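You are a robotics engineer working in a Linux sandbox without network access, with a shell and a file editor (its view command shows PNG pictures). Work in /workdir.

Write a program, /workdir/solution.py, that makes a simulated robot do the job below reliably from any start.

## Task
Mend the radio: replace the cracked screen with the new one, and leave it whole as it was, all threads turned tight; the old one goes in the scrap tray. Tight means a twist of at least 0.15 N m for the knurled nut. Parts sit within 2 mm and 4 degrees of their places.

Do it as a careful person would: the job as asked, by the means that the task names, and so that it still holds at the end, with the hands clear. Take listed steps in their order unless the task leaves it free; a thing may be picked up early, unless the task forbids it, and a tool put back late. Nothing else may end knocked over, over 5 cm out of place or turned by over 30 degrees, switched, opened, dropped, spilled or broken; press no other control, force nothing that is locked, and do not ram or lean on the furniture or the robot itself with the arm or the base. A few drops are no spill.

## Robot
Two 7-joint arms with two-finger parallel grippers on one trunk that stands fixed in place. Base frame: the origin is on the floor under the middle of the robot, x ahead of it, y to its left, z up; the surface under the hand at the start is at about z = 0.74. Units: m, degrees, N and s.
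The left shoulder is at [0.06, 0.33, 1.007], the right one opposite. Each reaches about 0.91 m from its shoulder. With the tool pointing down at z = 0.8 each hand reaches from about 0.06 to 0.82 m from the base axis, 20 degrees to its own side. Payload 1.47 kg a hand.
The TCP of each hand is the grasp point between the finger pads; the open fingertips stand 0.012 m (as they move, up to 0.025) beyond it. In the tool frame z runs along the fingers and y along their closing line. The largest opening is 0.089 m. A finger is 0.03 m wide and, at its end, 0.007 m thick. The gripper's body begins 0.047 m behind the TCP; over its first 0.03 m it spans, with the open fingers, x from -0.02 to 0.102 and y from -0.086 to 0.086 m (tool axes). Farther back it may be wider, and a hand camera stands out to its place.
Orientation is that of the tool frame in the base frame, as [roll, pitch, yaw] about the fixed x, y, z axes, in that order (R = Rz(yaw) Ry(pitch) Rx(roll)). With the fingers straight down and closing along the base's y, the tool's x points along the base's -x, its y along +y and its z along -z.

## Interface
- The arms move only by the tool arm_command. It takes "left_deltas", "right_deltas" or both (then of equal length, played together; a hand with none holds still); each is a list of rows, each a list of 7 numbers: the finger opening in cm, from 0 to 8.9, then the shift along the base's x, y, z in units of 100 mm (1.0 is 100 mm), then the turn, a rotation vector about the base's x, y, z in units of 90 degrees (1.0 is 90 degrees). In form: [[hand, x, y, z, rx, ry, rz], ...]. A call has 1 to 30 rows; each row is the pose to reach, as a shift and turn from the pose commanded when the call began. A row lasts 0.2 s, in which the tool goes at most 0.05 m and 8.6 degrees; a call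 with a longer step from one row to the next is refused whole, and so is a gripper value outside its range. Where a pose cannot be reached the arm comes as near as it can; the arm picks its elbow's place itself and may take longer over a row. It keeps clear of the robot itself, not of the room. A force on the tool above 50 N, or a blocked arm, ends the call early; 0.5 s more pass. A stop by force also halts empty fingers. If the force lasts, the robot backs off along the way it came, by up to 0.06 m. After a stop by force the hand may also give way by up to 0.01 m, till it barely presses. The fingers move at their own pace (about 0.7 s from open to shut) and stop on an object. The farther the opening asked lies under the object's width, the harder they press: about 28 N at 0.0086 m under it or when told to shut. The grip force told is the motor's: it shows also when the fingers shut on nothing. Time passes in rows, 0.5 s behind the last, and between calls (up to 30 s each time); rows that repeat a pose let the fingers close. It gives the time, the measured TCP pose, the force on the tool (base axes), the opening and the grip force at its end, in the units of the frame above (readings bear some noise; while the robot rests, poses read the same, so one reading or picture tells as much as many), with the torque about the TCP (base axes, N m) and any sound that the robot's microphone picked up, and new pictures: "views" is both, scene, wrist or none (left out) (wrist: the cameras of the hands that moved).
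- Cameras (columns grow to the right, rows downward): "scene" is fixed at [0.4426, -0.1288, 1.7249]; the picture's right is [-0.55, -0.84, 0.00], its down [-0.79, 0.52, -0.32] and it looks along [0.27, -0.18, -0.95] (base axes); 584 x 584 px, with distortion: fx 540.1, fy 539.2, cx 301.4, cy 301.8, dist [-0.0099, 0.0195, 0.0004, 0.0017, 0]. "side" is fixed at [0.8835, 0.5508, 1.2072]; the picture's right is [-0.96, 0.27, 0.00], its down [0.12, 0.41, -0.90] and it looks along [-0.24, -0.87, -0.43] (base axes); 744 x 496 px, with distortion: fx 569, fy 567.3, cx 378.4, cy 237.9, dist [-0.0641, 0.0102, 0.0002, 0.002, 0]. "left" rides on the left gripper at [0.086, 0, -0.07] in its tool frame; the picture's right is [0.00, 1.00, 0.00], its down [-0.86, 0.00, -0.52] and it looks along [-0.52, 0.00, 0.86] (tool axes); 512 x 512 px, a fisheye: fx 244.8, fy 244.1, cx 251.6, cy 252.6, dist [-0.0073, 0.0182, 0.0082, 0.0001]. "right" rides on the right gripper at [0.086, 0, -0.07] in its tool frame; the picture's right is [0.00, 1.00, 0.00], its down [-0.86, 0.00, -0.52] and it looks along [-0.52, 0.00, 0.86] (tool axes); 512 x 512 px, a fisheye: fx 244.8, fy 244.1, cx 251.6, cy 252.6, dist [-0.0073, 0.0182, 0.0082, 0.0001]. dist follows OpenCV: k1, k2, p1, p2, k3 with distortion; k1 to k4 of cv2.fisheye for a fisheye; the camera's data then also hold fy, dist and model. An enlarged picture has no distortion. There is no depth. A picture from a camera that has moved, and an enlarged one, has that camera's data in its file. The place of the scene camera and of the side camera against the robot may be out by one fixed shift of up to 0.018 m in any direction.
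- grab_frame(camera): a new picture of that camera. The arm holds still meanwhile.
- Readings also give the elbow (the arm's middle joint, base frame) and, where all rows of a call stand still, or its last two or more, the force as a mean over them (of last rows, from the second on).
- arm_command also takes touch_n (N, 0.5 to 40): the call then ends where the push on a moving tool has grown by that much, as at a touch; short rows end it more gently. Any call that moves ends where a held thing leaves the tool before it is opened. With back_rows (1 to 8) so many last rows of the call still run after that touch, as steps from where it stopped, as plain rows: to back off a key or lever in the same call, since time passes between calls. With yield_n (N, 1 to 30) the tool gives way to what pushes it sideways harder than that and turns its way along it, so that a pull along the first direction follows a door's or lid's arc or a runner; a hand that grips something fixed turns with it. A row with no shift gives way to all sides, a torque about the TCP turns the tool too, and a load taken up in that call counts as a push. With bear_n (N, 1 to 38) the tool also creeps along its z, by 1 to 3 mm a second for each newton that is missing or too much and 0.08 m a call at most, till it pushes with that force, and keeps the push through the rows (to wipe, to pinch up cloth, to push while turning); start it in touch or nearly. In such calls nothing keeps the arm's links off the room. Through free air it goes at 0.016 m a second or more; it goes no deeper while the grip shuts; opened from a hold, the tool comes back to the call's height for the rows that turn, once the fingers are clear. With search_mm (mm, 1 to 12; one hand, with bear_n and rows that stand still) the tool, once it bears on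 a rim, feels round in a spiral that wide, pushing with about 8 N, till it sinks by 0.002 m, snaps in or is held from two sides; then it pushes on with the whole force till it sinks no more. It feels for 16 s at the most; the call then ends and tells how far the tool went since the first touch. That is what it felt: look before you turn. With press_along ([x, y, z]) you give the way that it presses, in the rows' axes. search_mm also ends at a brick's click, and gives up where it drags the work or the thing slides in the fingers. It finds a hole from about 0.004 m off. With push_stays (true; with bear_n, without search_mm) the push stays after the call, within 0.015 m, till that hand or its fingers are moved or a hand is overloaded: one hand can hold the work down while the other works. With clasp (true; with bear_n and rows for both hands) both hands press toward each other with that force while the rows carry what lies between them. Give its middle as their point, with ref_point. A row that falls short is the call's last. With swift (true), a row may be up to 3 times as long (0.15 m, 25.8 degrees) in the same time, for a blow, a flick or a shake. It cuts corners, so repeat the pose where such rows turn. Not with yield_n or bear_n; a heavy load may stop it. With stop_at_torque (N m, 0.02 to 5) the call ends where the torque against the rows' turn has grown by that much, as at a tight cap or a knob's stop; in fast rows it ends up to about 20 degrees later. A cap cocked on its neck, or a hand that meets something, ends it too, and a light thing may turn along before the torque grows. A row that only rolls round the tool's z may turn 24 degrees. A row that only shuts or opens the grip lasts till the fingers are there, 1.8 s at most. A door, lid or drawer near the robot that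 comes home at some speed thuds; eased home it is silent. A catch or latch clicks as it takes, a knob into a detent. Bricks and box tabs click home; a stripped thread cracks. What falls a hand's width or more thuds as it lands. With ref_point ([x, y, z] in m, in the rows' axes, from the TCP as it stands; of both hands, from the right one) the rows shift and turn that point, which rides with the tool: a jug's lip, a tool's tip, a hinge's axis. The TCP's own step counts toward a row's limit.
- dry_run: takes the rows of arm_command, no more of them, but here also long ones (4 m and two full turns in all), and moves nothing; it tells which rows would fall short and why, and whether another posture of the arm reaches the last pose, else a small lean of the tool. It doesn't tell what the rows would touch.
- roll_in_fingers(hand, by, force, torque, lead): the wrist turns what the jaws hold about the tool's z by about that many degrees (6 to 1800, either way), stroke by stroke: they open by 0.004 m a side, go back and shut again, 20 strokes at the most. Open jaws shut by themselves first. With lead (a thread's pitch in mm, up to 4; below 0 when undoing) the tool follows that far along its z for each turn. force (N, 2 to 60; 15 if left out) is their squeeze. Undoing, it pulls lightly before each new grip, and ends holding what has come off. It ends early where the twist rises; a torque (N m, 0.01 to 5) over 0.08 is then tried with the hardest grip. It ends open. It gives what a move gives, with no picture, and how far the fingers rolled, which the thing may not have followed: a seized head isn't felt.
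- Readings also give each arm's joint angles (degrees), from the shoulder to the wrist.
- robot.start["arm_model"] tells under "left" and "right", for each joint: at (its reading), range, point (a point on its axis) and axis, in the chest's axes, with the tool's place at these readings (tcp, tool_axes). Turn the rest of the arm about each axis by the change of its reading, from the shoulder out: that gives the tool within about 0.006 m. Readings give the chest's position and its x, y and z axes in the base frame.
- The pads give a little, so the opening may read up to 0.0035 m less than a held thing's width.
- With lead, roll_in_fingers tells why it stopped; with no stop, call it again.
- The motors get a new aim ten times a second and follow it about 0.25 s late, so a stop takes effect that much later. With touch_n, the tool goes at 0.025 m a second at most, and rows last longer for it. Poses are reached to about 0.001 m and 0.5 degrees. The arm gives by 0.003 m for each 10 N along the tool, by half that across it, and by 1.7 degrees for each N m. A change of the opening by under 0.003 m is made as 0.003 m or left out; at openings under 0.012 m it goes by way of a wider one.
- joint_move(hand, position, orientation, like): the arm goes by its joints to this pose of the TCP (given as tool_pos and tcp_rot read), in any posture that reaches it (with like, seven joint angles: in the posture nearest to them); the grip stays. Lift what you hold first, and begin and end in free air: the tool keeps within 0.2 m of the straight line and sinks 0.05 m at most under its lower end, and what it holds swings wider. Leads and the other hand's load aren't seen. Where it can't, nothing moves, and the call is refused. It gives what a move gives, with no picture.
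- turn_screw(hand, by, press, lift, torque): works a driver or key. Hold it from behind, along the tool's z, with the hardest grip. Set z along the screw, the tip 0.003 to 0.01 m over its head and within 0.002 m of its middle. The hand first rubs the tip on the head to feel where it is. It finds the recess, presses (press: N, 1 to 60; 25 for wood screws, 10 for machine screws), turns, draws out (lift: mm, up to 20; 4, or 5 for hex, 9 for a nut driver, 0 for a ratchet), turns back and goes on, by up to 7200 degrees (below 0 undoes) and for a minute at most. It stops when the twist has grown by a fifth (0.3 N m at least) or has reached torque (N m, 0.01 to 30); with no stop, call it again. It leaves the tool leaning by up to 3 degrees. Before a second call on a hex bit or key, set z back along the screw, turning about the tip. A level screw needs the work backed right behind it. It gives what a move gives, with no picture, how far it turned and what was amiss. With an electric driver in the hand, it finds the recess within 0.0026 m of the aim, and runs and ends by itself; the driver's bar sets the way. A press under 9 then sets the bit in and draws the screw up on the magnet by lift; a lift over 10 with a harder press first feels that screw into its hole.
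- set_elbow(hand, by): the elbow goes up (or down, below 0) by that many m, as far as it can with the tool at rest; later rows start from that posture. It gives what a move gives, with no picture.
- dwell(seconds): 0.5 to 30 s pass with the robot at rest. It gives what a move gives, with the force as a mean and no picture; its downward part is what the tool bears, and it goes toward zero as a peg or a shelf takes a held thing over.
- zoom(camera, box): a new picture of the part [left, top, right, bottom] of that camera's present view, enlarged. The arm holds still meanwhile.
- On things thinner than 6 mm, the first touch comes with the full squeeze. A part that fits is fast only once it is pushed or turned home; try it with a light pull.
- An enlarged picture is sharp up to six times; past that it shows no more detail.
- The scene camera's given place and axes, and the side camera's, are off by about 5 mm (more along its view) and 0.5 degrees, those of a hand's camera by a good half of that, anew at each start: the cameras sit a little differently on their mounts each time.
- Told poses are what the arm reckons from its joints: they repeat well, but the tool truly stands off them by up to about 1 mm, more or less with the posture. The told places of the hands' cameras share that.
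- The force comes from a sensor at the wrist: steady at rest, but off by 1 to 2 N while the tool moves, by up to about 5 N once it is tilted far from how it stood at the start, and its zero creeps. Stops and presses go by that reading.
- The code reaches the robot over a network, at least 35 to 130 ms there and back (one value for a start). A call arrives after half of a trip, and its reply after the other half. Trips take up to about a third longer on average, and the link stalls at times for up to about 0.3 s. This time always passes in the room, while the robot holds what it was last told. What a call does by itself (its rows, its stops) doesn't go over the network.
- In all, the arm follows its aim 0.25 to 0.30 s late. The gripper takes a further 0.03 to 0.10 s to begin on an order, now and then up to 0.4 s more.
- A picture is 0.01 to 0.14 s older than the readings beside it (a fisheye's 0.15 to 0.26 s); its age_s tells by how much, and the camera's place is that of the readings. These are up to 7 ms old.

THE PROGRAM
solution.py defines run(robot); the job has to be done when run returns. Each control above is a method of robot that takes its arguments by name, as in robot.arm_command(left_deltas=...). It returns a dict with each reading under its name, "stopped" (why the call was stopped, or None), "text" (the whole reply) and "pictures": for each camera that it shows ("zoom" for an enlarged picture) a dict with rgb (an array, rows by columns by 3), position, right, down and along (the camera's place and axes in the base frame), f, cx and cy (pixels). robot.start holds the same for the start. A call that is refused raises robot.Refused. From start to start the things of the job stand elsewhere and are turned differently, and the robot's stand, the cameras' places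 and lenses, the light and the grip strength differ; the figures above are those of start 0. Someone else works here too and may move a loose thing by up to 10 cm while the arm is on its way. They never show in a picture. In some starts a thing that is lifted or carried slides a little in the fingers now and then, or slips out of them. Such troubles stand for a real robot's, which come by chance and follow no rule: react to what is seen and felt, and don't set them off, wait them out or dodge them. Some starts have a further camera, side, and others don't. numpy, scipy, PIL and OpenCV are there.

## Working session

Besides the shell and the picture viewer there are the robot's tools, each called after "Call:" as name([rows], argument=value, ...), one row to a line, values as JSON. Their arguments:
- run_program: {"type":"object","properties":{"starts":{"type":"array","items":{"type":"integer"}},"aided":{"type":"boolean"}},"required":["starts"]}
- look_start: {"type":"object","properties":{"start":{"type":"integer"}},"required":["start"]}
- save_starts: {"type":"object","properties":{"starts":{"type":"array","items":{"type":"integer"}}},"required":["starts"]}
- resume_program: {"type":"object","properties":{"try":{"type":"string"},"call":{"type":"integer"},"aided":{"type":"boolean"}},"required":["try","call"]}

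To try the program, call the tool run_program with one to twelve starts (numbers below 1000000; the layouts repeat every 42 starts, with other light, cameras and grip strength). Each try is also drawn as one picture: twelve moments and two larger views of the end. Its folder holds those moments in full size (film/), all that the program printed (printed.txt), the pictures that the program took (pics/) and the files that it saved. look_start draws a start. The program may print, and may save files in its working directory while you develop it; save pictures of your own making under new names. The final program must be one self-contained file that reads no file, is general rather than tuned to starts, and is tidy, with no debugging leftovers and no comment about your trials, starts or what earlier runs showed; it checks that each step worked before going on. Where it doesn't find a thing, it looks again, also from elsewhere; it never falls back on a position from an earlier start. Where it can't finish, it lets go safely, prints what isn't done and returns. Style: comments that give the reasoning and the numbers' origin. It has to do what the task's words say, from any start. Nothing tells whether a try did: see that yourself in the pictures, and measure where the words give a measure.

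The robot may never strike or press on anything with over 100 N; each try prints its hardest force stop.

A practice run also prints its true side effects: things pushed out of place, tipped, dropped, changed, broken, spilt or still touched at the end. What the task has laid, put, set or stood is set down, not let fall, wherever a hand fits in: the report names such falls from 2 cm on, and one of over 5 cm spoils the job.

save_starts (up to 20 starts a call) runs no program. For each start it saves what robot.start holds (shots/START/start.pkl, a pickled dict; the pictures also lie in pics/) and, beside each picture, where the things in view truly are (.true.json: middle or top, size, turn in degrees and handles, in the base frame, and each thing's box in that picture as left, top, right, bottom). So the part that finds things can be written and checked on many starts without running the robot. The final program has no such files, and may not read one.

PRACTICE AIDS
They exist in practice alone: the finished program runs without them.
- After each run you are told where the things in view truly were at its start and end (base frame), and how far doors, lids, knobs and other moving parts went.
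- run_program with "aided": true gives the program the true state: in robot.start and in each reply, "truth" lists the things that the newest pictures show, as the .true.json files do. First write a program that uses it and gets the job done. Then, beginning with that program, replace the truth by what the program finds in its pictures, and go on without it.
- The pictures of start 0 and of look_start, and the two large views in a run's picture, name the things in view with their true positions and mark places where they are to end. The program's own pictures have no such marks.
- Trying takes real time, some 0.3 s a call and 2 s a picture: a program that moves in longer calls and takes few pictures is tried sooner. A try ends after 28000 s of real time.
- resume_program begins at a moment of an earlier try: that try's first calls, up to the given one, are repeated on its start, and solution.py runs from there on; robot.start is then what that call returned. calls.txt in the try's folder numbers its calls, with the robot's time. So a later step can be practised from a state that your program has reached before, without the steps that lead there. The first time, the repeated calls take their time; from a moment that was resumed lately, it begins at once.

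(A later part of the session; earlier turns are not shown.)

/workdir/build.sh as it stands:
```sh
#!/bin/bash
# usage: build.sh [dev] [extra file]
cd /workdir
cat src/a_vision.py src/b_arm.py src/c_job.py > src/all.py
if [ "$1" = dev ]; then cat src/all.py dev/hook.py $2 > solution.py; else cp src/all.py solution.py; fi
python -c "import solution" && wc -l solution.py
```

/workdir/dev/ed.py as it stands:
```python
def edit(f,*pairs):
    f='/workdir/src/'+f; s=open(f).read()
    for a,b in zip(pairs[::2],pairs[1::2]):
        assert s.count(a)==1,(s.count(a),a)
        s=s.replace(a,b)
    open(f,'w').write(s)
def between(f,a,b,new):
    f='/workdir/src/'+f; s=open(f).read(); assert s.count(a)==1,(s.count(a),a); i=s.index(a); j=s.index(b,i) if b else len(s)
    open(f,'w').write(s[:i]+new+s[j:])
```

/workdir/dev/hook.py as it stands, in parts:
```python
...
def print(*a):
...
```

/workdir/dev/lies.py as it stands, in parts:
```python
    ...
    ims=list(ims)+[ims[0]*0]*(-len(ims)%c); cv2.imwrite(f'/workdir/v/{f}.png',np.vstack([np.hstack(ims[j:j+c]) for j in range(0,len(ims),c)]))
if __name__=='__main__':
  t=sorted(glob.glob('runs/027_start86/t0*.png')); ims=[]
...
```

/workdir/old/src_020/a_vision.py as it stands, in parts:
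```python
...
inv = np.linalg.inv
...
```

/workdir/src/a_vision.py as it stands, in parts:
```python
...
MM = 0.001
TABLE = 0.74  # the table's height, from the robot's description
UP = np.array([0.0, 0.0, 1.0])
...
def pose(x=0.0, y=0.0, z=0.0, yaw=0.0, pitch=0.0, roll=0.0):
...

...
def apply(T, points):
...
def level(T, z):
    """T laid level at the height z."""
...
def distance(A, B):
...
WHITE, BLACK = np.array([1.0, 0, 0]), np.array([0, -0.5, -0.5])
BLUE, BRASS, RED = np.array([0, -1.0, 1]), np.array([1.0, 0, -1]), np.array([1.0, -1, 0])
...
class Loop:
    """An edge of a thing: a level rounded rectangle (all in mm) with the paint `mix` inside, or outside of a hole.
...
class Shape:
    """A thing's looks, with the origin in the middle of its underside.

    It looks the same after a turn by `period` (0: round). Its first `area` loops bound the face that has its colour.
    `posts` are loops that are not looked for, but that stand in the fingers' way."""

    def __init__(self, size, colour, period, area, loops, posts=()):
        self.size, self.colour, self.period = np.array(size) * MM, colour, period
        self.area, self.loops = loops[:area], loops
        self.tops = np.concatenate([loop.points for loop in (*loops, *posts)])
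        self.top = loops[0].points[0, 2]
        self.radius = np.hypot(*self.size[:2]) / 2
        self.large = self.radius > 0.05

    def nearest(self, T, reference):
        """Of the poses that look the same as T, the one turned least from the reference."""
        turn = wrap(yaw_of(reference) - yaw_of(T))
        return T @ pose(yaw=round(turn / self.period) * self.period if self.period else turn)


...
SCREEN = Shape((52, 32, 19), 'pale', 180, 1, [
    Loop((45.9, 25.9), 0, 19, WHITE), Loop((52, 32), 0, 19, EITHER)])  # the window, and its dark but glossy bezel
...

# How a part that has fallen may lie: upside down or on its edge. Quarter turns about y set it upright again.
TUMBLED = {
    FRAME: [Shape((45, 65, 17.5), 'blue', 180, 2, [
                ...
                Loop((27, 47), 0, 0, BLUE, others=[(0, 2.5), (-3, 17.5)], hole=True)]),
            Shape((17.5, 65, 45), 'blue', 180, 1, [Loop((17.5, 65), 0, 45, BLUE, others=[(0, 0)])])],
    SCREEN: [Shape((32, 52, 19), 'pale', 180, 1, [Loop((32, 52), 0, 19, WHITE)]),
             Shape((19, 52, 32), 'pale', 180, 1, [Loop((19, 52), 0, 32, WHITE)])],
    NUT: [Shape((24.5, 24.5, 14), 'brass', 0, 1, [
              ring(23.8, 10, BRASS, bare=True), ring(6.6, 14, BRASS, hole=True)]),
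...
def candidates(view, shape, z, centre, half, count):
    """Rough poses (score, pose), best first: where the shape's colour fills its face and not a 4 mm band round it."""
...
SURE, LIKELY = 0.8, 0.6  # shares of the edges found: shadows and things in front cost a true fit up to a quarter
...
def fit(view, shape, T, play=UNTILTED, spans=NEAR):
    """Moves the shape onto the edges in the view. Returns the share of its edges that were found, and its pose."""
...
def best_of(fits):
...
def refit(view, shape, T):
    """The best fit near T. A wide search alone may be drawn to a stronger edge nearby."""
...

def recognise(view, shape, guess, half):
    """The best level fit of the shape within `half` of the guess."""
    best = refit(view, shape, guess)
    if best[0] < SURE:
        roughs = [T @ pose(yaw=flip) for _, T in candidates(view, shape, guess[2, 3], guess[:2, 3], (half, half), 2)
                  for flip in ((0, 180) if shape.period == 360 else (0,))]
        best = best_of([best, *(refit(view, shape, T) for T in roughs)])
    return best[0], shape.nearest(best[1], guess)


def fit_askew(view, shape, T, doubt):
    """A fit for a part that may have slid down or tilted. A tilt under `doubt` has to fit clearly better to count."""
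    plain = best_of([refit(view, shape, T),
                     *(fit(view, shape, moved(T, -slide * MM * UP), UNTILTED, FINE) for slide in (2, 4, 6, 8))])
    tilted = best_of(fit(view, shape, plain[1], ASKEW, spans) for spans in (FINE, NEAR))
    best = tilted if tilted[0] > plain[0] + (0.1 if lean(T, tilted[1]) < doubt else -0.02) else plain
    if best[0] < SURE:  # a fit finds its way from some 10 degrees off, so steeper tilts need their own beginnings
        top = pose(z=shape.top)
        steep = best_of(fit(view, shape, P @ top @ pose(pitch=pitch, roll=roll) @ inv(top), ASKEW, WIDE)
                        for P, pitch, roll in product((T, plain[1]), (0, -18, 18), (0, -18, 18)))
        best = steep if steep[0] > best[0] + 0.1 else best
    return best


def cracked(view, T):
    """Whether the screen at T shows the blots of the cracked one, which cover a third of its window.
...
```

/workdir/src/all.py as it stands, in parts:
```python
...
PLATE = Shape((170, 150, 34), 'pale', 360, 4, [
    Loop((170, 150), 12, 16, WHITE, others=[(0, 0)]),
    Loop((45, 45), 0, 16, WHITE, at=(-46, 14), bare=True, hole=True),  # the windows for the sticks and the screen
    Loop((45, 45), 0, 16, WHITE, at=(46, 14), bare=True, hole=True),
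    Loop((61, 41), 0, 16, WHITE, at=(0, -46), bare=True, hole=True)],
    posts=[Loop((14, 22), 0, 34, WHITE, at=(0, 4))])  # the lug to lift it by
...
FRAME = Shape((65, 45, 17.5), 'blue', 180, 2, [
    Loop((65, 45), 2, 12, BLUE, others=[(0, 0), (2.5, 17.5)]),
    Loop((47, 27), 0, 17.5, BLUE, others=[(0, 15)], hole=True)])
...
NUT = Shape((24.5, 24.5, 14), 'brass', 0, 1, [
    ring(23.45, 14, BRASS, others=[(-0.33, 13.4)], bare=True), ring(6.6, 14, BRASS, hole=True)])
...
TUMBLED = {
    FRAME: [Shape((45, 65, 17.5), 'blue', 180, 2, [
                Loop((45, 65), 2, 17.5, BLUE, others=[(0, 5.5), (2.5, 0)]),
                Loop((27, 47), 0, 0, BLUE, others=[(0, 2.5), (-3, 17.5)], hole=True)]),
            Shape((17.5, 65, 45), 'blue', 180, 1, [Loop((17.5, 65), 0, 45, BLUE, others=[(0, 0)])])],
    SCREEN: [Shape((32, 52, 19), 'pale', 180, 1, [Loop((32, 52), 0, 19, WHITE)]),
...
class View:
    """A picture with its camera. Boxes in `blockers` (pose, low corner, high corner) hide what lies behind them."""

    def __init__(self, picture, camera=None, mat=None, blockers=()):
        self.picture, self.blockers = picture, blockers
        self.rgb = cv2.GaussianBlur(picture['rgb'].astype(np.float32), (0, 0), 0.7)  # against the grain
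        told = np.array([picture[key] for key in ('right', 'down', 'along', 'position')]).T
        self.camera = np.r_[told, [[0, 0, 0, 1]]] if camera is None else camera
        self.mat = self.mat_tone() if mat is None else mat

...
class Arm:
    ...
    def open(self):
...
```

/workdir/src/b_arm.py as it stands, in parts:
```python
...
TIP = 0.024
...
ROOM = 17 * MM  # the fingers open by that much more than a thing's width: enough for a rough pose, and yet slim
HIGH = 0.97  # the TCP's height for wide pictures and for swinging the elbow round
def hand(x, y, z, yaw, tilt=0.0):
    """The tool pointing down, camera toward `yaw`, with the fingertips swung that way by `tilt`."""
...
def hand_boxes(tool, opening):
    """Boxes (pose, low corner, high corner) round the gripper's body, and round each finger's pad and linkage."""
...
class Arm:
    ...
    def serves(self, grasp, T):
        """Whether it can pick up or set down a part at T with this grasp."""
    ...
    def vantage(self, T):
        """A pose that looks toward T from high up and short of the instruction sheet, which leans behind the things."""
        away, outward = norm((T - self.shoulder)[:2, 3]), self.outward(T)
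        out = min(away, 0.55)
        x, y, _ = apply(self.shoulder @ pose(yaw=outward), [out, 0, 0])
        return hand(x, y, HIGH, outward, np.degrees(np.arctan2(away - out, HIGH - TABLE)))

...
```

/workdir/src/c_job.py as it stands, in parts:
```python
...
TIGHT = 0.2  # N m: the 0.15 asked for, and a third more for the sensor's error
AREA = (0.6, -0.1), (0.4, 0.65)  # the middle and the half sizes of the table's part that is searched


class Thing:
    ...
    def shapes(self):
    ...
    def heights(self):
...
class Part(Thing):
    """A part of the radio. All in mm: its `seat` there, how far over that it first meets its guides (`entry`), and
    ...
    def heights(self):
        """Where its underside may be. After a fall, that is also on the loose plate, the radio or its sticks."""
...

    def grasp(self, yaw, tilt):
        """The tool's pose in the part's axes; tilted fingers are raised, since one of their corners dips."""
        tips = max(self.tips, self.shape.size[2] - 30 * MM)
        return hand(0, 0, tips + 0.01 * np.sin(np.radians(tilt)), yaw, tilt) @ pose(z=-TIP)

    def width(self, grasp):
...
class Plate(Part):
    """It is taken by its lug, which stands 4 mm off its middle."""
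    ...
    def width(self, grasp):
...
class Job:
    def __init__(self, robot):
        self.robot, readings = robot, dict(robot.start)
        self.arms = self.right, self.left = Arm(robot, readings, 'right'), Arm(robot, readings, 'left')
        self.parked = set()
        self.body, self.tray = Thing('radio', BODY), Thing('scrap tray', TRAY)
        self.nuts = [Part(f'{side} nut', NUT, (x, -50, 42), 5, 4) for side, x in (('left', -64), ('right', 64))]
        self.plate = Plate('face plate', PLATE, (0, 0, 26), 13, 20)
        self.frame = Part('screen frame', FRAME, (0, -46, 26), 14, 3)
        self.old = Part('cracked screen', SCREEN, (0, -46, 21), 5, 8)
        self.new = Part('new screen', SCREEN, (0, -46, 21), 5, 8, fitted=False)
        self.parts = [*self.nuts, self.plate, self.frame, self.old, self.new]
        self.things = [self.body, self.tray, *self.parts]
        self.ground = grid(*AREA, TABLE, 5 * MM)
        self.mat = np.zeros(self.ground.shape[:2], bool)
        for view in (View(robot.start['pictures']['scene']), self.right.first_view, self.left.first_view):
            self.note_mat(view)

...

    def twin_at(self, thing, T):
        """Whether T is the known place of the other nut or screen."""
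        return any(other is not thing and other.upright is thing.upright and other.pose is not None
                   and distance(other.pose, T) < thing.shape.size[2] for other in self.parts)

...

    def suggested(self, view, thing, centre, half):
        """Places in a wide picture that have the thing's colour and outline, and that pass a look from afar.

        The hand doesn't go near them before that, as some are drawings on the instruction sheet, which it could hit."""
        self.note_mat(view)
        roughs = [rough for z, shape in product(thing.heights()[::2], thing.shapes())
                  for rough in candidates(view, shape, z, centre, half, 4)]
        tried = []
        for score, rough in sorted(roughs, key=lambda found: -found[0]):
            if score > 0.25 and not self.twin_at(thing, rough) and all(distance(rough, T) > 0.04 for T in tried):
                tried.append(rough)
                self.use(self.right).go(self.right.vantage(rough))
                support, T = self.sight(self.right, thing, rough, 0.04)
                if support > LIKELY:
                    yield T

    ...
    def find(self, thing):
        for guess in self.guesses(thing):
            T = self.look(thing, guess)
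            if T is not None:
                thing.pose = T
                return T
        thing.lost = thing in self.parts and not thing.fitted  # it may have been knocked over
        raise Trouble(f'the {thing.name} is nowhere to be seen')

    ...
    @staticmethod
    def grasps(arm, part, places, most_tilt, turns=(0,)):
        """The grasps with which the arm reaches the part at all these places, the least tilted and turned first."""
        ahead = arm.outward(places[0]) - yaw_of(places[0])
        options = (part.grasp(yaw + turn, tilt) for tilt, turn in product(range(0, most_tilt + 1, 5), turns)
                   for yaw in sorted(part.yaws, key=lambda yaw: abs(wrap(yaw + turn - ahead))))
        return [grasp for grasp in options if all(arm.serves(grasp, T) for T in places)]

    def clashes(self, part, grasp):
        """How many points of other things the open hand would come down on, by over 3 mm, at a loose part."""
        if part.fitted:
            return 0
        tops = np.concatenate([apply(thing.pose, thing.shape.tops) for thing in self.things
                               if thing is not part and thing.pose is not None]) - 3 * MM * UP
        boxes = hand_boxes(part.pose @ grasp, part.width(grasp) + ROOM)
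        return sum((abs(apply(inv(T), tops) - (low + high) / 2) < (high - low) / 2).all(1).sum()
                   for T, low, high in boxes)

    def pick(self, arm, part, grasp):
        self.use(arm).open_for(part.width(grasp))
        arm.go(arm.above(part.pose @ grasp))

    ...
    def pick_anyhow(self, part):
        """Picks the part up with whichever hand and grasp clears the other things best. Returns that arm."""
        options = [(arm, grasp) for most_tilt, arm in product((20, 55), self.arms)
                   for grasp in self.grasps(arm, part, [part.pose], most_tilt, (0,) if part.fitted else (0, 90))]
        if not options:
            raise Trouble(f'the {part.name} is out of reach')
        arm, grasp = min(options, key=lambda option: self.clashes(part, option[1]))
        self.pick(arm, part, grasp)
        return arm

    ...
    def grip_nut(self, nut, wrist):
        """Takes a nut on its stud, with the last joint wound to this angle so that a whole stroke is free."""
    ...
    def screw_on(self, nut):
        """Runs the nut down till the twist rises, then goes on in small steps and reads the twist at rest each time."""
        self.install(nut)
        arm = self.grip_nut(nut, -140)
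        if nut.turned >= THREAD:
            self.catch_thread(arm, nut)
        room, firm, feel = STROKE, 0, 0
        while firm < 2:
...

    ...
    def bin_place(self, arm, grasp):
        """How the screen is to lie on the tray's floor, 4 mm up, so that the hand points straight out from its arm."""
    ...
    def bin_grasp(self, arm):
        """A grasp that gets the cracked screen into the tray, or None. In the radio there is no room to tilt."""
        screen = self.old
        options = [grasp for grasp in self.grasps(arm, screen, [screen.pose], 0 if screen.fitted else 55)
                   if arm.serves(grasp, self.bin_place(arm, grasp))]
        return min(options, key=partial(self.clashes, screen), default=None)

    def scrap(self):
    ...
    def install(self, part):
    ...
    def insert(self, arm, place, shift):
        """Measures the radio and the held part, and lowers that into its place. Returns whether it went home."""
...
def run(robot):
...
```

View /workdir/v/b.png

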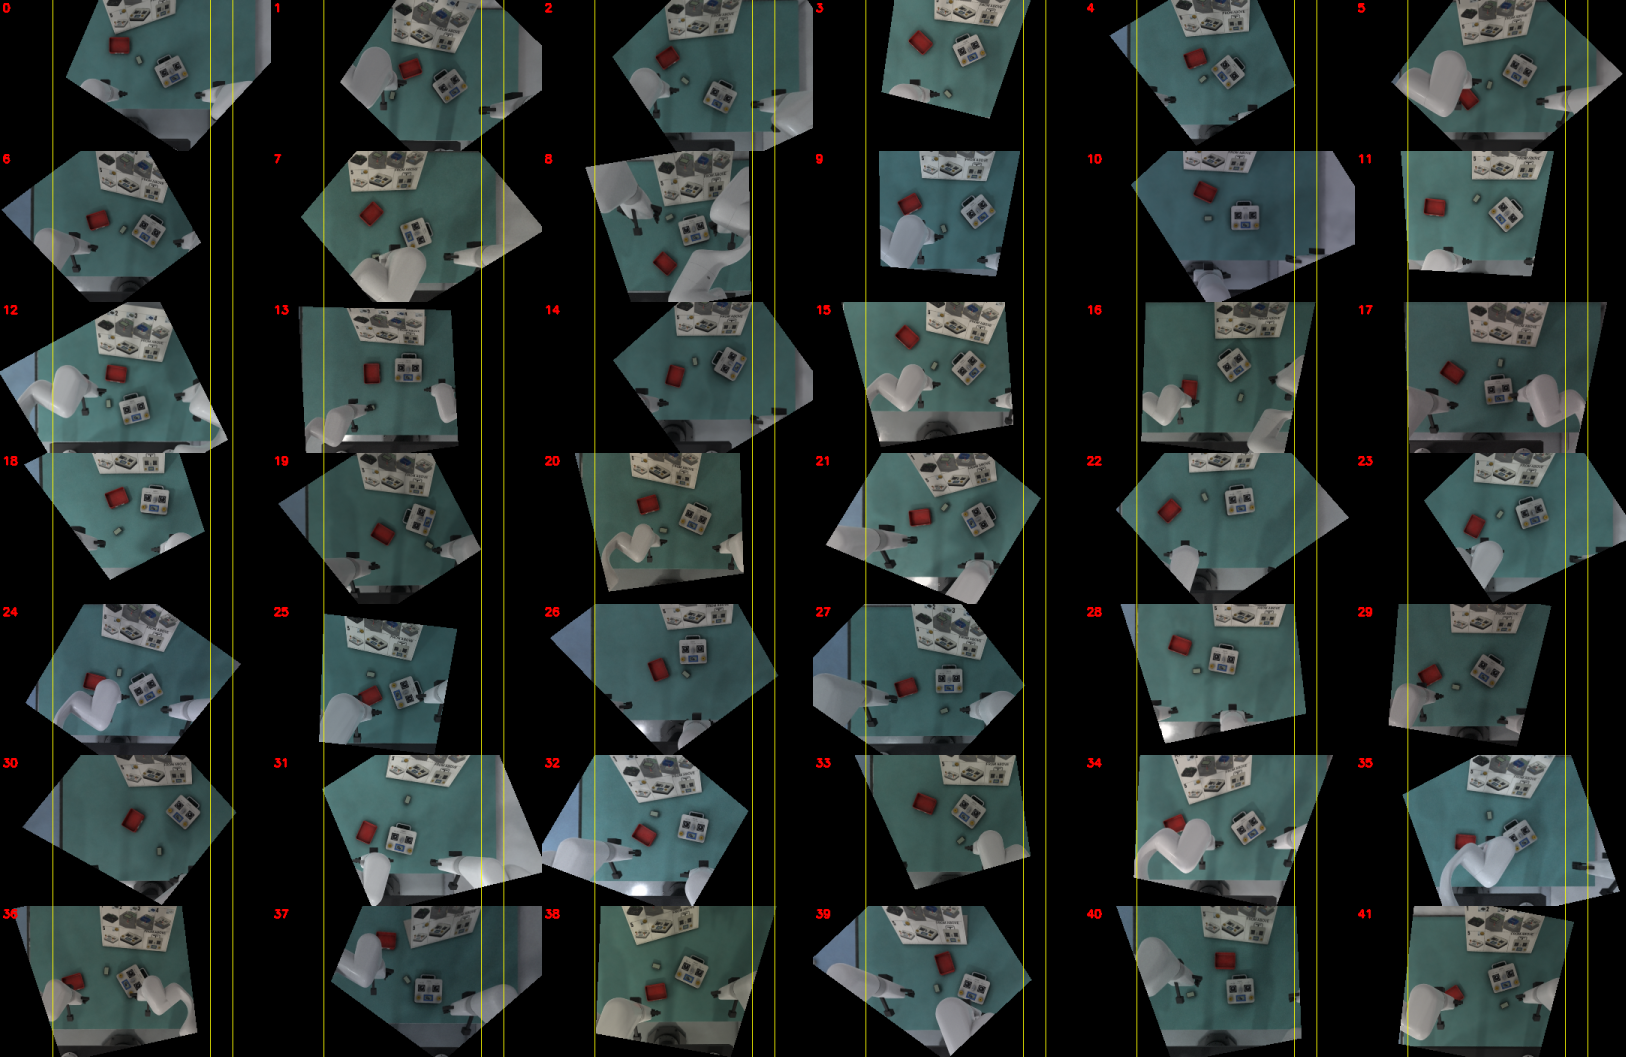

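```bash
cd /workdir && cp -r src old/src_032 && python - <<'E'
import sys; sys.path.insert(0,'dev')
from ed import *
edit('a_vision.py',
'''    `posts` are loops that are not looked for, but that stand in the fingers' way."""

    def __init__(self, size, colour, period, area, loops, posts=()):
        self.size, self.colour, self.period = np.array(size) * MM, colour, period
''','''    `posts` are loops that are not looked for, but that stand in the fingers' way. A fit counts by `trust`."""

    def __init__(self, size, colour, period, area, loops, posts=(), trust=1.0):
        self.size, self.colour, self.period, self.trust = np.array(size) * MM, colour, period, trust
''',
'''# How a part that has fallen may lie: upside down or on its edge. Quarter turns about y set it upright again.
''','''
def block(size, colour, mix, **more):
    """A plain rectangle. Much else fits that at some height or other, so it never counts as a sure fit."""
    return Shape(size, colour, 180, 1, [Loop(size[:2], 0, size[2], mix, **more)], trust=0.8)


# How a part that has fallen may lie: upside down or on its edge. Quarter turns about y set it upright again.
''',
'''            Shape((17.5, 65, 45), 'blue', 180, 1, [Loop((17.5, 65), 0, 45, BLUE, others=[(0, 0)])])],
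    SCREEN: [Shape((32, 52, 19), 'pale', 180, 1, [Loop((32, 52), 0, 19, WHITE)]),
             Shape((19, 52, 32), 'pale', 180, 1, [Loop((19, 52), 0, 32, WHITE)])],
''','''            block((17.5, 65, 45), 'blue', BLUE, others=[(0, 0)])],
    SCREEN: [block((32, 52, 19), 'pale', WHITE), block((19, 52, 32), 'pale', WHITE)],
''')
between('a_vision.py','def recognise(','def fit_askew(','''def recognise(view, shape, guess, half):
    """The best level fit of the shape within `half` of the guess.

    The face plate's outline fits just as well half a turn round, so its windows always get to choose between both."""
    flips = [pose(yaw=yaw) for yaw in ((0, 180) if shape.period == 360 else (0,))]
    best = best_of(refit(view, shape, guess @ flip) for flip in flips)
    if best[0] < SURE:
        roughs = candidates(view, shape, guess[2, 3], guess[:2, 3], (half, half), 2)
        best = best_of([best, *(refit(view, shape, T @ flip) for (_, T), flip in product(roughs, flips))])
    return best[0], shape.nearest(best[1], guess)


''')
edit('b_arm.py',
'''        """A pose that looks toward T from high up and short of the instruction sheet, which leans behind the things."""
''','''        """A pose that looks toward T from high up.

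        It stays short of the instruction sheet, which leans behind the things, and of the wall beside the table."""
''',
'''        return hand(x, y, HIGH, outward,''','''        return hand(x, np.clip(y, -0.55, 0.55), HIGH, outward,''')
edit('c_job.py',
'''AREA = (0.6, -0.1), (0.4, 0.65)  # the middle and the half sizes of the table's part that is searched
''','''AREA = (0.6, -0.06), (0.4, 0.56)  # middle and half sizes of the table's part in use; a wall stands 0.7 m to the right
''',
'''    def grasp(self, yaw, tilt):
        """The tool's pose in the part's axes; tilted fingers are raised, since one of their corners dips."""
        tips = max(self.tips, self.shape.size[2] - 30 * MM)
        return hand(0, 0, tips + 0.01 * np.sin(np.radians(tilt)), yaw, tilt) @ pose(z=-TIP)
''','''    def grasp(self, yaw, tilt, aside=0.0):
        """The tool's pose in the part's axes; tilted fingers are raised, since one of their corners dips."""
        tips = max(self.tips, self.shape.size[2] - 30 * MM)
        return pose(yaw=yaw) @ hand(aside, 0, tips + 0.01 * np.sin(np.radians(tilt)), 0, tilt) @ pose(z=-TIP)
''',
'''    def grasp(self, yaw, tilt):
        return pose(y=4 * MM) @ super().grasp(yaw, tilt)
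''','''    def grasp(self, yaw, tilt, aside=0.0):
        return pose(y=4 * MM) @ super().grasp(yaw, tilt, aside)
''',
'''        self.parts = [*self.nuts, self.plate, self.frame, self.old, self.new]
''','''        self.parts = [self.plate, self.frame, self.old, self.new, *self.nuts]
''',
'''            if score > 0.25 and not self.twin_at(thing, rough) and all(distance(rough, T) > 0.04 for T in tried):
''','''            if score > 0.25 and not self.twin_at(view, thing, rough) and all(distance(rough, T) > 0.04 for T in tried):
''',
'''        thing.lost = thing in self.parts and not thing.fitted  # it may have been knocked over
''','''        if thing is self.plate and not any(nut.fitted for nut in self.nuts):  # nothing holds it in its seat
            thing.fitted = False
        thing.lost = thing in self.parts and not thing.fitted  # it may have been knocked over
''',
'''    def grasps(arm, part, places, most_tilt, turns=(0,)):''','''    def grasps(arm, part, places, most_tilt, turns=(0,), asides=(0,)):''',
'''        options = (part.grasp(yaw + turn, tilt) for tilt, turn in product(range(0, most_tilt + 1, 5), turns)
''','''        options = (part.grasp(yaw + turn, tilt, aside * MM)
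                   for tilt, aside, turn in product(range(0, most_tilt + 1, 5), asides, turns)
''',
'''        tops = np.concatenate([apply(thing.pose, thing.shape.tops) for thing in self.things
                               if thing is not part and thing.pose is not None]) - 3 * MM * UP
        boxes = hand_boxes(part.pose @ grasp, part.width(grasp) + ROOM)
        return sum((abs(apply(inv(T), tops) - (low + high) / 2) < (high - low) / 2).all(1).sum()
                   for T, low, high in boxes)
''','''        tops = np.concatenate([apply(thing.pose, thing.shape.tops) for thing in self.things
                               if thing is not part and thing.pose is not None])
        tops = tops[norm(tops - part.pose[:3, 3], axis=1) < 0.15]
        walls = np.concatenate([tops - depth * MM * UP for depth in range(3, 60, 8)])  # a tilted hand sweeps them
        walls = walls[walls[:, 2] > TABLE + 8 * MM]
        boxes = hand_boxes(part.pose @ grasp, part.width(grasp) + ROOM)
        return sum((abs(apply(inv(T), walls) - (low + high) / 2) < (high - low) / 2).all(1).sum()
                   for T, low, high in boxes)
''',
'''        """Picks the part up with whichever hand and grasp clears the other things best. Returns that arm."""
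        options = [(arm, grasp) for most_tilt, arm in product((20, 55), self.arms)
                   for grasp in self.grasps(arm, part, [part.pose], most_tilt, (0,) if part.fitted else (0, 90))]
''','''        """Picks the part up with whichever hand and grasp clears the other things best. Returns that arm.

        Beside another thing, it may take the part by its other sides, or 8 mm off the middle of the 30 mm wide pads."""
        ways = () if part.fitted else ((0, 90), (0, -8, 8))
        options = [(arm, grasp) for most_tilt, arm in product((20, 55), self.arms)
                   for grasp in self.grasps(arm, part, [part.pose], most_tilt, *ways)]
''',
'''        self.install(nut)
        arm = self.grip_nut(nut, -140)
''','''        self.install(self.plate)
        self.install(nut)
        arm = self.grip_nut(nut, -140)
''',
'''        """A grasp that gets the cracked screen into the tray, or None. In the radio there is no room to tilt."""
        screen = self.old
        options = [grasp for grasp in self.grasps(arm, screen, [screen.pose], 0 if screen.fitted else 55)
                   if arm.serves(grasp, self.bin_place(arm, grasp))]
        return min(options, key=partial(self.clashes, screen), default=None)
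''','''        """A clear grasp that gets the cracked screen into the tray, or None. In the radio there is no room to tilt."""
        screen = self.old
        return next((grasp for grasp in self.grasps(arm, screen, [screen.pose], 0 if screen.fitted else 55)
                     if arm.serves(grasp, self.bin_place(arm, grasp)) and not self.clashes(screen, grasp)), None)
''')
between('c_job.py','    def twin_at(','    def suggested(','''    def twin_at(self, view, thing, T):
        """Whether the line of sight to T passes through the known place of the other nut or screen."""
        ray = (T - view.camera)[:3, 3]
        return any(other is not thing and other.upright is thing.upright and other.pose is not None
                   and norm(np.cross((other.pose - T)[:3, 3], ray)) < thing.upright.size[2] * norm(ray)
                   for other in self.parts)

    def sight(self, arm, thing, guess, half):
        """Fits the thing within `half` of the guess, in an enlarged picture from where the hand is.

        Returns the share of its edges that were found and its pose, and notes which way up it lies."""
        view, fits = arm.view(thing.shape, guess, half), [(0.0, guess, thing.shape)]

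        def consider(shape, support, T):
            if not self.twin_at(view, thing, T) and not (thing is self.new and shape is SCREEN and cracked(view, T)):
                fits.append((support * shape.trust, T, shape))

        def try_level(heights):
            for z, shape in product(heights, thing.shapes()):
                consider(shape, *recognise(view, shape, level(guess, z), half))

        try_level(thing.heights()[:1])
        if thing.lost and best_of(fits)[0] <= SURE:  # it is not on the mat, and may lean on something
            try_level(thing.heights()[1:])
            if best_of(fits)[0] < 0.95:
                starts = [fits[0], *(best_of(found for found in fits if found[2] is way) for way in thing.shapes())]
                for _, T, shape in (start for start in starts if len(start) == 3):
                    consider(shape, *fit_askew(view, shape, T, 10))  # from here, a tilt is unsure by that much
        support, T, thing.shape = best_of(fits)
        return support, T

''')
E
./build.sh; grep -h 'recog\|askew' runs/029_*/log.txt | grep -v 'NUT' | awk '$0 ~ /_flip|_edge/' | grep 'q \(0\.[789]\|1\.\)' | cut -c1-160 | head -60; ls runs | grep 029
```

```text
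1394 solution.py
  [ 515.6 #312] recog SCREEN_edge ranked<level_fits (429.6 40.9 737.9 | 0.0 0.0 45.1) d (0.9 -0.3 -2.1 | 0.0 0.0 -89.9) q 0.98 pic 312
  [ 517.4 #314] recog SCREEN_edge ranked<level_fits (429.6 41.0 737.7 | 0.0 0.0 45.3) d (0.1 0.0 -2.3 | 0.0 0.0 0.2) q 0.97 pic 314
  [ 546.7 #329] recog SCREEN_flip ranked<level_fits (430.2 39.6 739.2 | 0.0 0.0 44.5) d (16.2 -0.4 -0.8 | 0.0 0.0 -0.6) q 1.00 pic 329
  [ 548.7 #331] recog SCREEN_flip ranked<level_fits (430.2 39.7 739.3 | 0.0 0.0 44.5) d (0.1 0.1 -0.7 | 0.0 0.0 0.1) q 1.00 pic 331
  [ 577.1 #346] recog SCREEN_edge ranked<level_fits (427.1 37.8 737.5 | 0.0 0.0 45.1) d (10.7 0.4 -2.5 | 0.0 0.0 -0.2) q 0.99 pic 346
  [ 578.9 #348] recog SCREEN_edge ranked<level_fits (427.2 37.6 738.0 | 0.0 0.0 44.9) d (-0.1 -0.2 -2.0 | 0.0 0.0 -0.2) q 0.99 pic 348
  [ 713.7 #424] recog FRAME_flip ranked<level_fits (453.2 63.2 740.6 | 0.0 0.0 44.9) d (-0.1 32.8 0.6 | 0.0 0.0 89.9) q 1.00 pic 424
  [ 715.5 #426] recog FRAME_flip ranked<level_fits (453.2 63.4 740.5 | 0.0 0.0 44.9) d (0.1 0.0 0.5 | 0.0 0.0 -0.0) q 0.97 pic 426
  [ 744.6 #441] recog FRAME_edge ranked<level_fits (425.0 41.1 731.8 | 0.0 0.0 44.7) d (8.7 0.8 -8.2 | 0.0 0.0 -0.0) q 0.85 pic 441
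  [ 746.5 #443] recog FRAME_edge ranked<level_fits (425.5 40.8 733.7 | 0.0 0.0 45.0) d (0.1 -0.6 -6.3 | 0.0 0.0 0.3) q 0.82 pic 443
029_start86
```

```bash
cd /workdir && python - <<'E'
import sys; sys.path.insert(0,'dev')
from ed import *
between('c_job.py','        view, fits = arm.view(thing.shape, guess, half)','    def suggested(','''        view, fits = arm.view(thing.shape, guess, half), dict.fromkeys(thing.shapes(), (0.0, guess))

        def consider(shape, support, T):
            if not self.twin_at(view, thing, T) and not (thing is self.new and shape is SCREEN and cracked(view, T)):
                fits[shape] = best_of([fits[shape], (support * shape.trust, T)])

        def try_level(heights):
            for z, shape in product(heights, thing.shapes()):
                consider(shape, *recognise(view, shape, level(guess, z), half))

        try_level(thing.heights()[:1])
        if thing.lost and best_of(fits.values())[0] <= SURE:  # it is not on the mat, and may lean on something
            try_level(thing.heights()[1:])
            if best_of(fits.values())[0] < 0.95:  # the tilt of a small thing is unsure by up to 10 degrees from here
                for shape, T in [(thing.shape, guess), *((shape, T) for shape, (_, T) in fits.items())]:
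                    consider(shape, *fit_askew(view, shape, T, 10))
        thing.shape = max(fits, key=lambda shape: fits[shape][0])
        return fits[thing.shape]

''')
E
./build.sh
cat > dev/sights.py <<'E'
# replays the looks at lost parts of a run through the present sight()
import sys,re,pickle,glob,time; sys.path[:0]=['/workdir/src']
import numpy as np, cv2
import all as S
from all import *
NAMES={id(v):k for k,v in vars(S).items() if isinstance(v,Shape)}
NAMES.update({id(t):NAMES[id(k)]+('_flip','_edge')[i] for k,ts in TUMBLED.items() for i,t in enumerate(ts)})
def load(f):
    d=pickle.load(open(f,'rb')); p=dict(d['picture'],rgb=cv2.imdecode(d['png'],1))
    return View(p,d['camera'],d['mat'],d['blockers'])
def P(s):
    a=[float(x) for x in s.replace('|','').split()]; return pose(*np.array(a[:3])/1000,a[5],a[4],a[3])
def show(T): return '(%.0f %.0f %.0f | %.0f %.0f %.0f)' % (*(T[:3, 3] * 1000), *Rotation.from_matrix(T[:3, :3]).as_euler('xyz', degrees=True))
def replay(run,only=None):
    pics={}
    for l in open(f'runs/{run}/log.txt'):
        m=re.search(r'(recog|askew) (\w+) (?:ranked|try_level|sight)\S* \(([^)]*)\) d \(([^)]*)\) q (\S+) pic (\d+)',l)
        if m: pics.setdefault(int(m[6]),[]).append(m)
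    for n,ms in pics.items():
        if len(ms)<2 or only and n not in only: continue
        base=ms[0][2].split('_')[0]
        job=Job.__new__(Job)
        t=dict(NUT=Part('n',NUT,(64,-50,42),5,4),PLATE=Plate('p',PLATE,(0,0,26),13,20),FRAME=Part('f',FRAME,(0,-46,26),14,3),SCREEN=Part('s',SCREEN,(0,-46,21),5,8))[base]
        t.lost=True; t.fitted=False; job.parts=[t]; job.new=None
        v=load(f'runs/{run}/v{n:04d}.pkl')
        class A:
            def view(s,*a): return v
        g=P(ms[0][3])@inv(P(ms[0][4]))
        ask=[m for m in ms if m[1]=='askew'] or ms
        old=max(ask,key=lambda m:float(m[5]))
        t0=time.time(); q,T=job.sight(A(),t,g,0.03)
        print(run[-3:],n,'old',old[2],show(P(old[3])),old[5],'new',NAMES[id(t.shape)],show(T),'%.2f'%q,'%.1fs'%(time.time()-t0),'' if old[2]==NAMES[id(t.shape)] and distance(T,P(old[3]))<.004 else '<<<',flush=True)
if __name__=='__main__':
    replay(sys.argv[1],[int(a) for a in sys.argv[2:]])
E
(python dev/sights.py 029_start86 > /tmp/s1.txt &  python dev/sights.py 032_start132 162 179 401 409 411 413 415 419 421 423 425 431 > /tmp/s2.txt; wait); cat /tmp/s1.txt /tmp/s2.txt
```

```text
1393 solution.py
t86 228 old NUT_flip (430 40 741 | 0 0 45) 1.00 new NUT_flip (430 40 741 | 0 0 45) 1.00 0.4s 
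t86 230 old NUT_flip (430 41 740 | 0 0 45) 1.00 new NUT_flip (429 41 740 | 0 0 45) 1.00 0.3s 
t86 245 old NUT_edge (423 37 738 | 0 0 47) 0.86 new NUT_edge (423 37 739 | 0 0 47) 0.89 0.5s 
t86 247 old NUT_edge (423 38 739 | 0 0 46) 0.95 new NUT_edge (423 38 739 | 0 0 45) 0.95 0.2s 
t86 262 old NUT (424 39 740 | 0 0 46) 1.00 new NUT (423 39 740 | 0 0 46) 1.00 0.4s 
t86 264 old NUT (424 39 741 | 0 0 46) 1.00 new NUT (424 39 741 | 0 0 46) 1.00 0.3s 
t86 312 old SCREEN_edge (430 41 738 | 0 0 45) 0.98 new SCREEN_edge (430 41 738 | 0 0 45) 0.78 4.8s 
t86 314 old SCREEN_edge (430 41 738 | 0 0 45) 0.97 new SCREEN_edge (432 43 739 | -0 -5 45) 0.78 4.3s 
t86 329 old SCREEN_flip (430 40 739 | 0 0 44) 1.00 new SCREEN_flip (430 40 739 | 0 0 44) 0.80 4.8s 
t86 331 old SCREEN_flip (430 40 739 | 0 0 44) 1.00 new SCREEN_flip (430 40 739 | 0 0 45) 0.80 3.9s 
t86 346 old SCREEN_edge (427 38 738 | 0 0 45) 0.99 new SCREEN_edge (427 38 737 | 0 0 45) 0.79 4.9s 
t86 348 old SCREEN_edge (427 38 738 | 0 0 45) 0.99 new SCREEN_edge (427 38 738 | 0 0 45) 0.79 4.4s 
t86 363 old SCREEN (426 40 738 | 0 0 -44) 1.00 new SCREEN (426 40 738 | 0 0 -44) 1.00 0.6s 
t86 365 old SCREEN (426 40 739 | 0 0 -45) 1.00 new SCREEN (425 40 739 | 0 0 -45) 1.00 0.4s 
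t86 424 old FRAME_flip (453 63 741 | 0 0 45) 1.00 new FRAME_flip (453 63 741 | 0 0 45) 1.00 0.7s 
t86 426 old FRAME_flip (453 63 740 | 0 0 45) 0.97 new FRAME_flip (453 63 741 | 0 0 45) 0.97 0.5s 
t86 441 old FRAME_edge (425 41 732 | 0 0 45) 0.85 new FRAME_edge (424 41 730 | 0 0 45) 0.71 6.1s 
t86 443 old FRAME_edge (426 41 734 | 0 0 45) 0.82 new FRAME_edge (425 41 733 | 0 0 45) 0.67 5.4s 
t86 458 old FRAME (426 40 741 | 0 0 -45) 1.00 new FRAME (426 40 741 | 0 0 -45) 1.00 0.6s 
t86 460 old FRAME (426 40 741 | 0 0 -45) 0.98 new FRAME (426 40 741 | 0 0 -45) 0.98 0.5s 
t86 511 old NUT_edge (432 42 730 | 0 0 46) 0.68 new NUT_edge (430 42 741 | 0 0 -135) 0.98 0.2s <<<
t86 513 old NUT_edge (430 41 741 | 0 0 -135) 0.95 new NUT_edge (430 41 741 | 0 0 -135) 0.98 0.2s 
t86 515 old NUT_edge (430 42 741 | 0 0 -135) 0.95 new NUT_edge (430 42 741 | 0 0 -135) 0.95 0.2s 
t86 530 old NUT_flip (429 39 741 | 0 0 -137) 1.00 new NUT_flip (429 39 741 | 0 0 -137) 1.00 0.5s 
t86 532 old NUT_flip (428 39 740 | 0 0 -137) 1.00 new NUT_flip (428 39 741 | 0 0 -137) 1.00 0.4s 
t86 547 old NUT_edge (426 36 741 | -1 1 46) 0.86 new NUT_edge (426 36 739 | 0 0 46) 0.91 3.6s 
t86 549 old NUT_edge (426 37 740 | 0 0 45) 0.91 new NUT_edge (426 37 740 | 0 0 45) 0.91 0.3s 
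t86 564 old NUT (424 34 740 | 0 0 44) 1.00 new NUT (424 34 740 | 0 0 44) 1.00 0.4s 
t86 566 old NUT (424 35 741 | 0 0 44) 1.00 new NUT (424 35 741 | 0 0 44) 1.00 0.4s 
132 162 old PLATE (529 -238 768 | -0 -12 60) 0.79 new PLATE (529 -238 768 | 1 12 -120) 1.00 6.3s 
132 401 old FRAME_edge (444 5 757 | -1 16 -127) 0.72 new FRAME (442 -9 748 | 22 0 -37) 0.91 6.1s <<<
132 409 old FRAME (442 -10 748 | -22 -0 143) 0.95 new FRAME (442 -10 748 | -22 -0 143) 0.95 5.8s 
132 411 old FRAME_flip (441 -14 736 | -1 3 53) 0.64 new FRAME (442 -9 747 | -22 -0 143) 0.91 5.5s <<<
132 413 old FRAME_edge (444 5 758 | 1 -15 53) 0.71 new FRAME (442 -9 748 | -22 -0 143) 0.91 6.1s <<<
132 415 old FRAME_flip (440 -14 734 | 0 0 53) 0.61 new FRAME (442 -9 748 | 22 0 -37) 0.95 5.8s <<<
132 419 old FRAME_edge (438 -3 756 | 0 0 -127) 0.70 new FRAME (442 -9 748 | -22 -0 143) 0.91 5.2s <<<
132 421 old FRAME_edge (438 1 773 | 0 0 -127) 0.65 new FRAME (442 -9 748 | -22 -1 143) 0.93 5.6s <<<
132 423 old FRAME_flip (438 -12 735 | 0 0 -127) 0.66 new FRAME (442 -9 748 | -22 -1 143) 0.90 5.6s <<<
132 425 old FRAME_edge (1004 -116 798 | 17 -1 102) 0.57 new FRAME_flip (975 -200 793 | 15 37 135) 0.20 5.8s <<<
132 431 old FRAME (442 -9 748 | -22 -0 143) 0.91 new FRAME (442 -9 748 | -22 -0 143) 0.92 5.4s 
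```

```bash
cd /workdir && (time python dev/mock.py) 2>&1 | tail -50 | cut -c1-200; python dev/sights.py 032_start137 2>&1 | head -20
```

```text
0 OK t 684 tilt 20 {'left', 'right'} [] ['the radio is mended']
1 OK t 639 tilt 0 {'right'} [] ['the radio is mended']
2 OK t 667 tilt 5 {'right'} [] ['the radio is mended']
3 OK t 685 tilt 20 {'left', 'right'} [] ['the radio is mended']
4 OK t 680 tilt 5 {'left', 'right'} [] ['the radio is mended']
5 OK t 643 tilt 0 {'right'} [] ['the radio is mended']
6 OK t 681 tilt 0 {'left', 'right'} [] ['the radio is mended']
7 OK t 680 tilt 0 {'left', 'right'} [] ['the radio is mended']
8 OK t 643 tilt 0 {'right'} [] ['the radio is mended']
9 OK t 686 tilt 0 {'left', 'right'} [] ['the radio is mended']
10 OK t 685 tilt 30 {'left', 'right'} [] ['the radio is mended']
11 OK t 717 tilt 20 {'left', 'right'} [] ['the radio is mended']
12 OK t 643 tilt 0 {'right'} [] ['the radio is mended']
13 OK t 683 tilt 0 {'left', 'right'} [] ['the radio is mended']
14 OK t 648 tilt 0 {'right'} [] ['the radio is mended']
15 OK t 686 tilt 25 {'left', 'right'} [] ['the radio is mended']
16 OK t 647 tilt 0 {'right'} [] ['the radio is mended']
17 OK t 680 tilt 0 {'left', 'right'} [] ['the radio is mended']
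18 OK t 686 tilt 20 {'left', 'right'} [] ['the radio is mended']
19 OK t 639 tilt 0 {'right'} [] ['the radio is mended']
20 OK t 682 tilt 5 {'left', 'right'} [] ['the radio is mended']
21 OK t 709 tilt 5 {'left', 'right'} [] ['the radio is mended']
22 OK t 713 tilt 20 {'left', 'right'} [] ['the radio is mended']
23 OK t 643 tilt 0 {'right'} [] ['the radio is mended']
24 OK t 682 tilt 0 {'left', 'right'} [] ['the radio is mended']
25 OK t 665 tilt 5 {'right'} [] ['the radio is mended']
26 OK t 686 tilt 5 {'left', 'right'} [] ['the radio is mended']
27 OK t 680 tilt 0 {'left', 'right'} [] ['the radio is mended']
28 OK t 714 tilt 20 {'left', 'right'} [] ['the radio is mended']
29 OK t 684 tilt 0 {'left', 'right'} [] ['the radio is mended']
30 OK t 643 tilt 0 {'right'} [] ['the radio is mended']
31 OK t 702 tilt 20 {'left', 'right'} [] ['the radio is mended']
32 OK t 710 tilt 15 {'left', 'right'} [] ['the radio is mended']
33 OK t 681 tilt 15 {'left', 'right'} [] ['the radio is mended']
34 OK t 685 tilt 0 {'left', 'right'} [] ['the radio is mended']
35 OK t 641 tilt 0 {'right'} [] ['the radio is mended']
36 OK t 704 tilt 5 {'left', 'right'} [] ['the radio is mended']
37 OK t 680 tilt 40 {'left', 'right'} [] ['the radio is mended']
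38 OK t 665 tilt 5 {'right'} [] ['the radio is mended']
39 OK t 637 tilt 0 {'right'} [] ['the radio is mended']
40 OK t 643 tilt 0 {'right'} [] ['the radio is mended']
41 OK t 648 tilt 0 {'right'} [] ['the radio is mended']

real	0m49.697s
user	0m49.352s
sys	0m0.330s
137 203 old SCREEN_flip (626 -157 741 | 0 0 -48) 0.97 new SCREEN (633 -156 760 | 0 0 -138) 0.83 0.3s <<<
137 205 old SCREEN (633 -156 760 | 0 0 41) 0.98 new SCREEN (633 -156 760 | 0 0 41) 0.97 2.7s 
137 207 old SCREEN_flip (626 -157 741 | 0 0 -48) 0.98 new SCREEN (633 -156 760 | 0 0 42) 0.86 0.4s <<<
137 211 old SCREEN_edge (737 -8 780 | -18 18 -121) 0.90 new SCREEN (774 -7 737 | 0 0 144) 1.00 0.5s <<<
137 213 old SCREEN_edge (778 -10 784 | 0 0 -126) 0.77 new SCREEN (772 -8 737 | 0 0 -36) 0.99 0.4s <<<
137 215 old SCREEN_edge (786 -12 786 | 0 0 -126) 0.63 new SCREEN (772 -8 738 | 0 0 -36) 1.00 0.3s <<<
137 224 old SCREEN_edge (789 -10 781 | 0 0 -126) 0.63 new SCREEN (772 -8 738 | 0 0 -36) 1.00 0.4s <<<
137 226 old SCREEN_edge (789 -12 785 | 0 0 -126) 0.63 new SCREEN (772 -8 738 | 0 0 144) 1.00 0.4s <<<
137 235 old SCREEN_edge (786 -12 781 | 0 0 -126) 0.63 new SCREEN (773 -8 738 | 0 0 -36) 1.00 0.5s <<<
137 237 old SCREEN_edge (788 -12 785 | 0 0 -126) 0.63 new SCREEN (772 -8 738 | 0 0 -36) 1.00 0.5s <<<
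137 246 old SCREEN_edge (786 -12 781 | 0 0 -126) 0.63 new SCREEN (773 -8 738 | 0 0 -36) 1.00 0.4s <<<
137 248 old SCREEN_edge (788 -12 786 | 0 0 -126) 0.63 new SCREEN (772 -7 738 | 0 0 -36) 1.00 0.4s <<<
137 257 old SCREEN_edge (786 -12 781 | 0 0 -126) 0.63 new SCREEN (772 -8 738 | 0 0 -36) 1.00 0.5s <<<
137 259 old SCREEN_edge (773 -1 785 | 0 0 -126) 0.63 new SCREEN (772 -8 738 | 0 0 -36) 1.00 0.5s <<<
137 261 old SCREEN_edge (770 1 786 | 0 0 -126) 0.63 new SCREEN (773 -8 738 | 0 0 -36) 1.00 0.4s <<<
```

```bash
cd /workdir && ./build.sh dev dev/drop.py
```

```text
1517 solution.py
```

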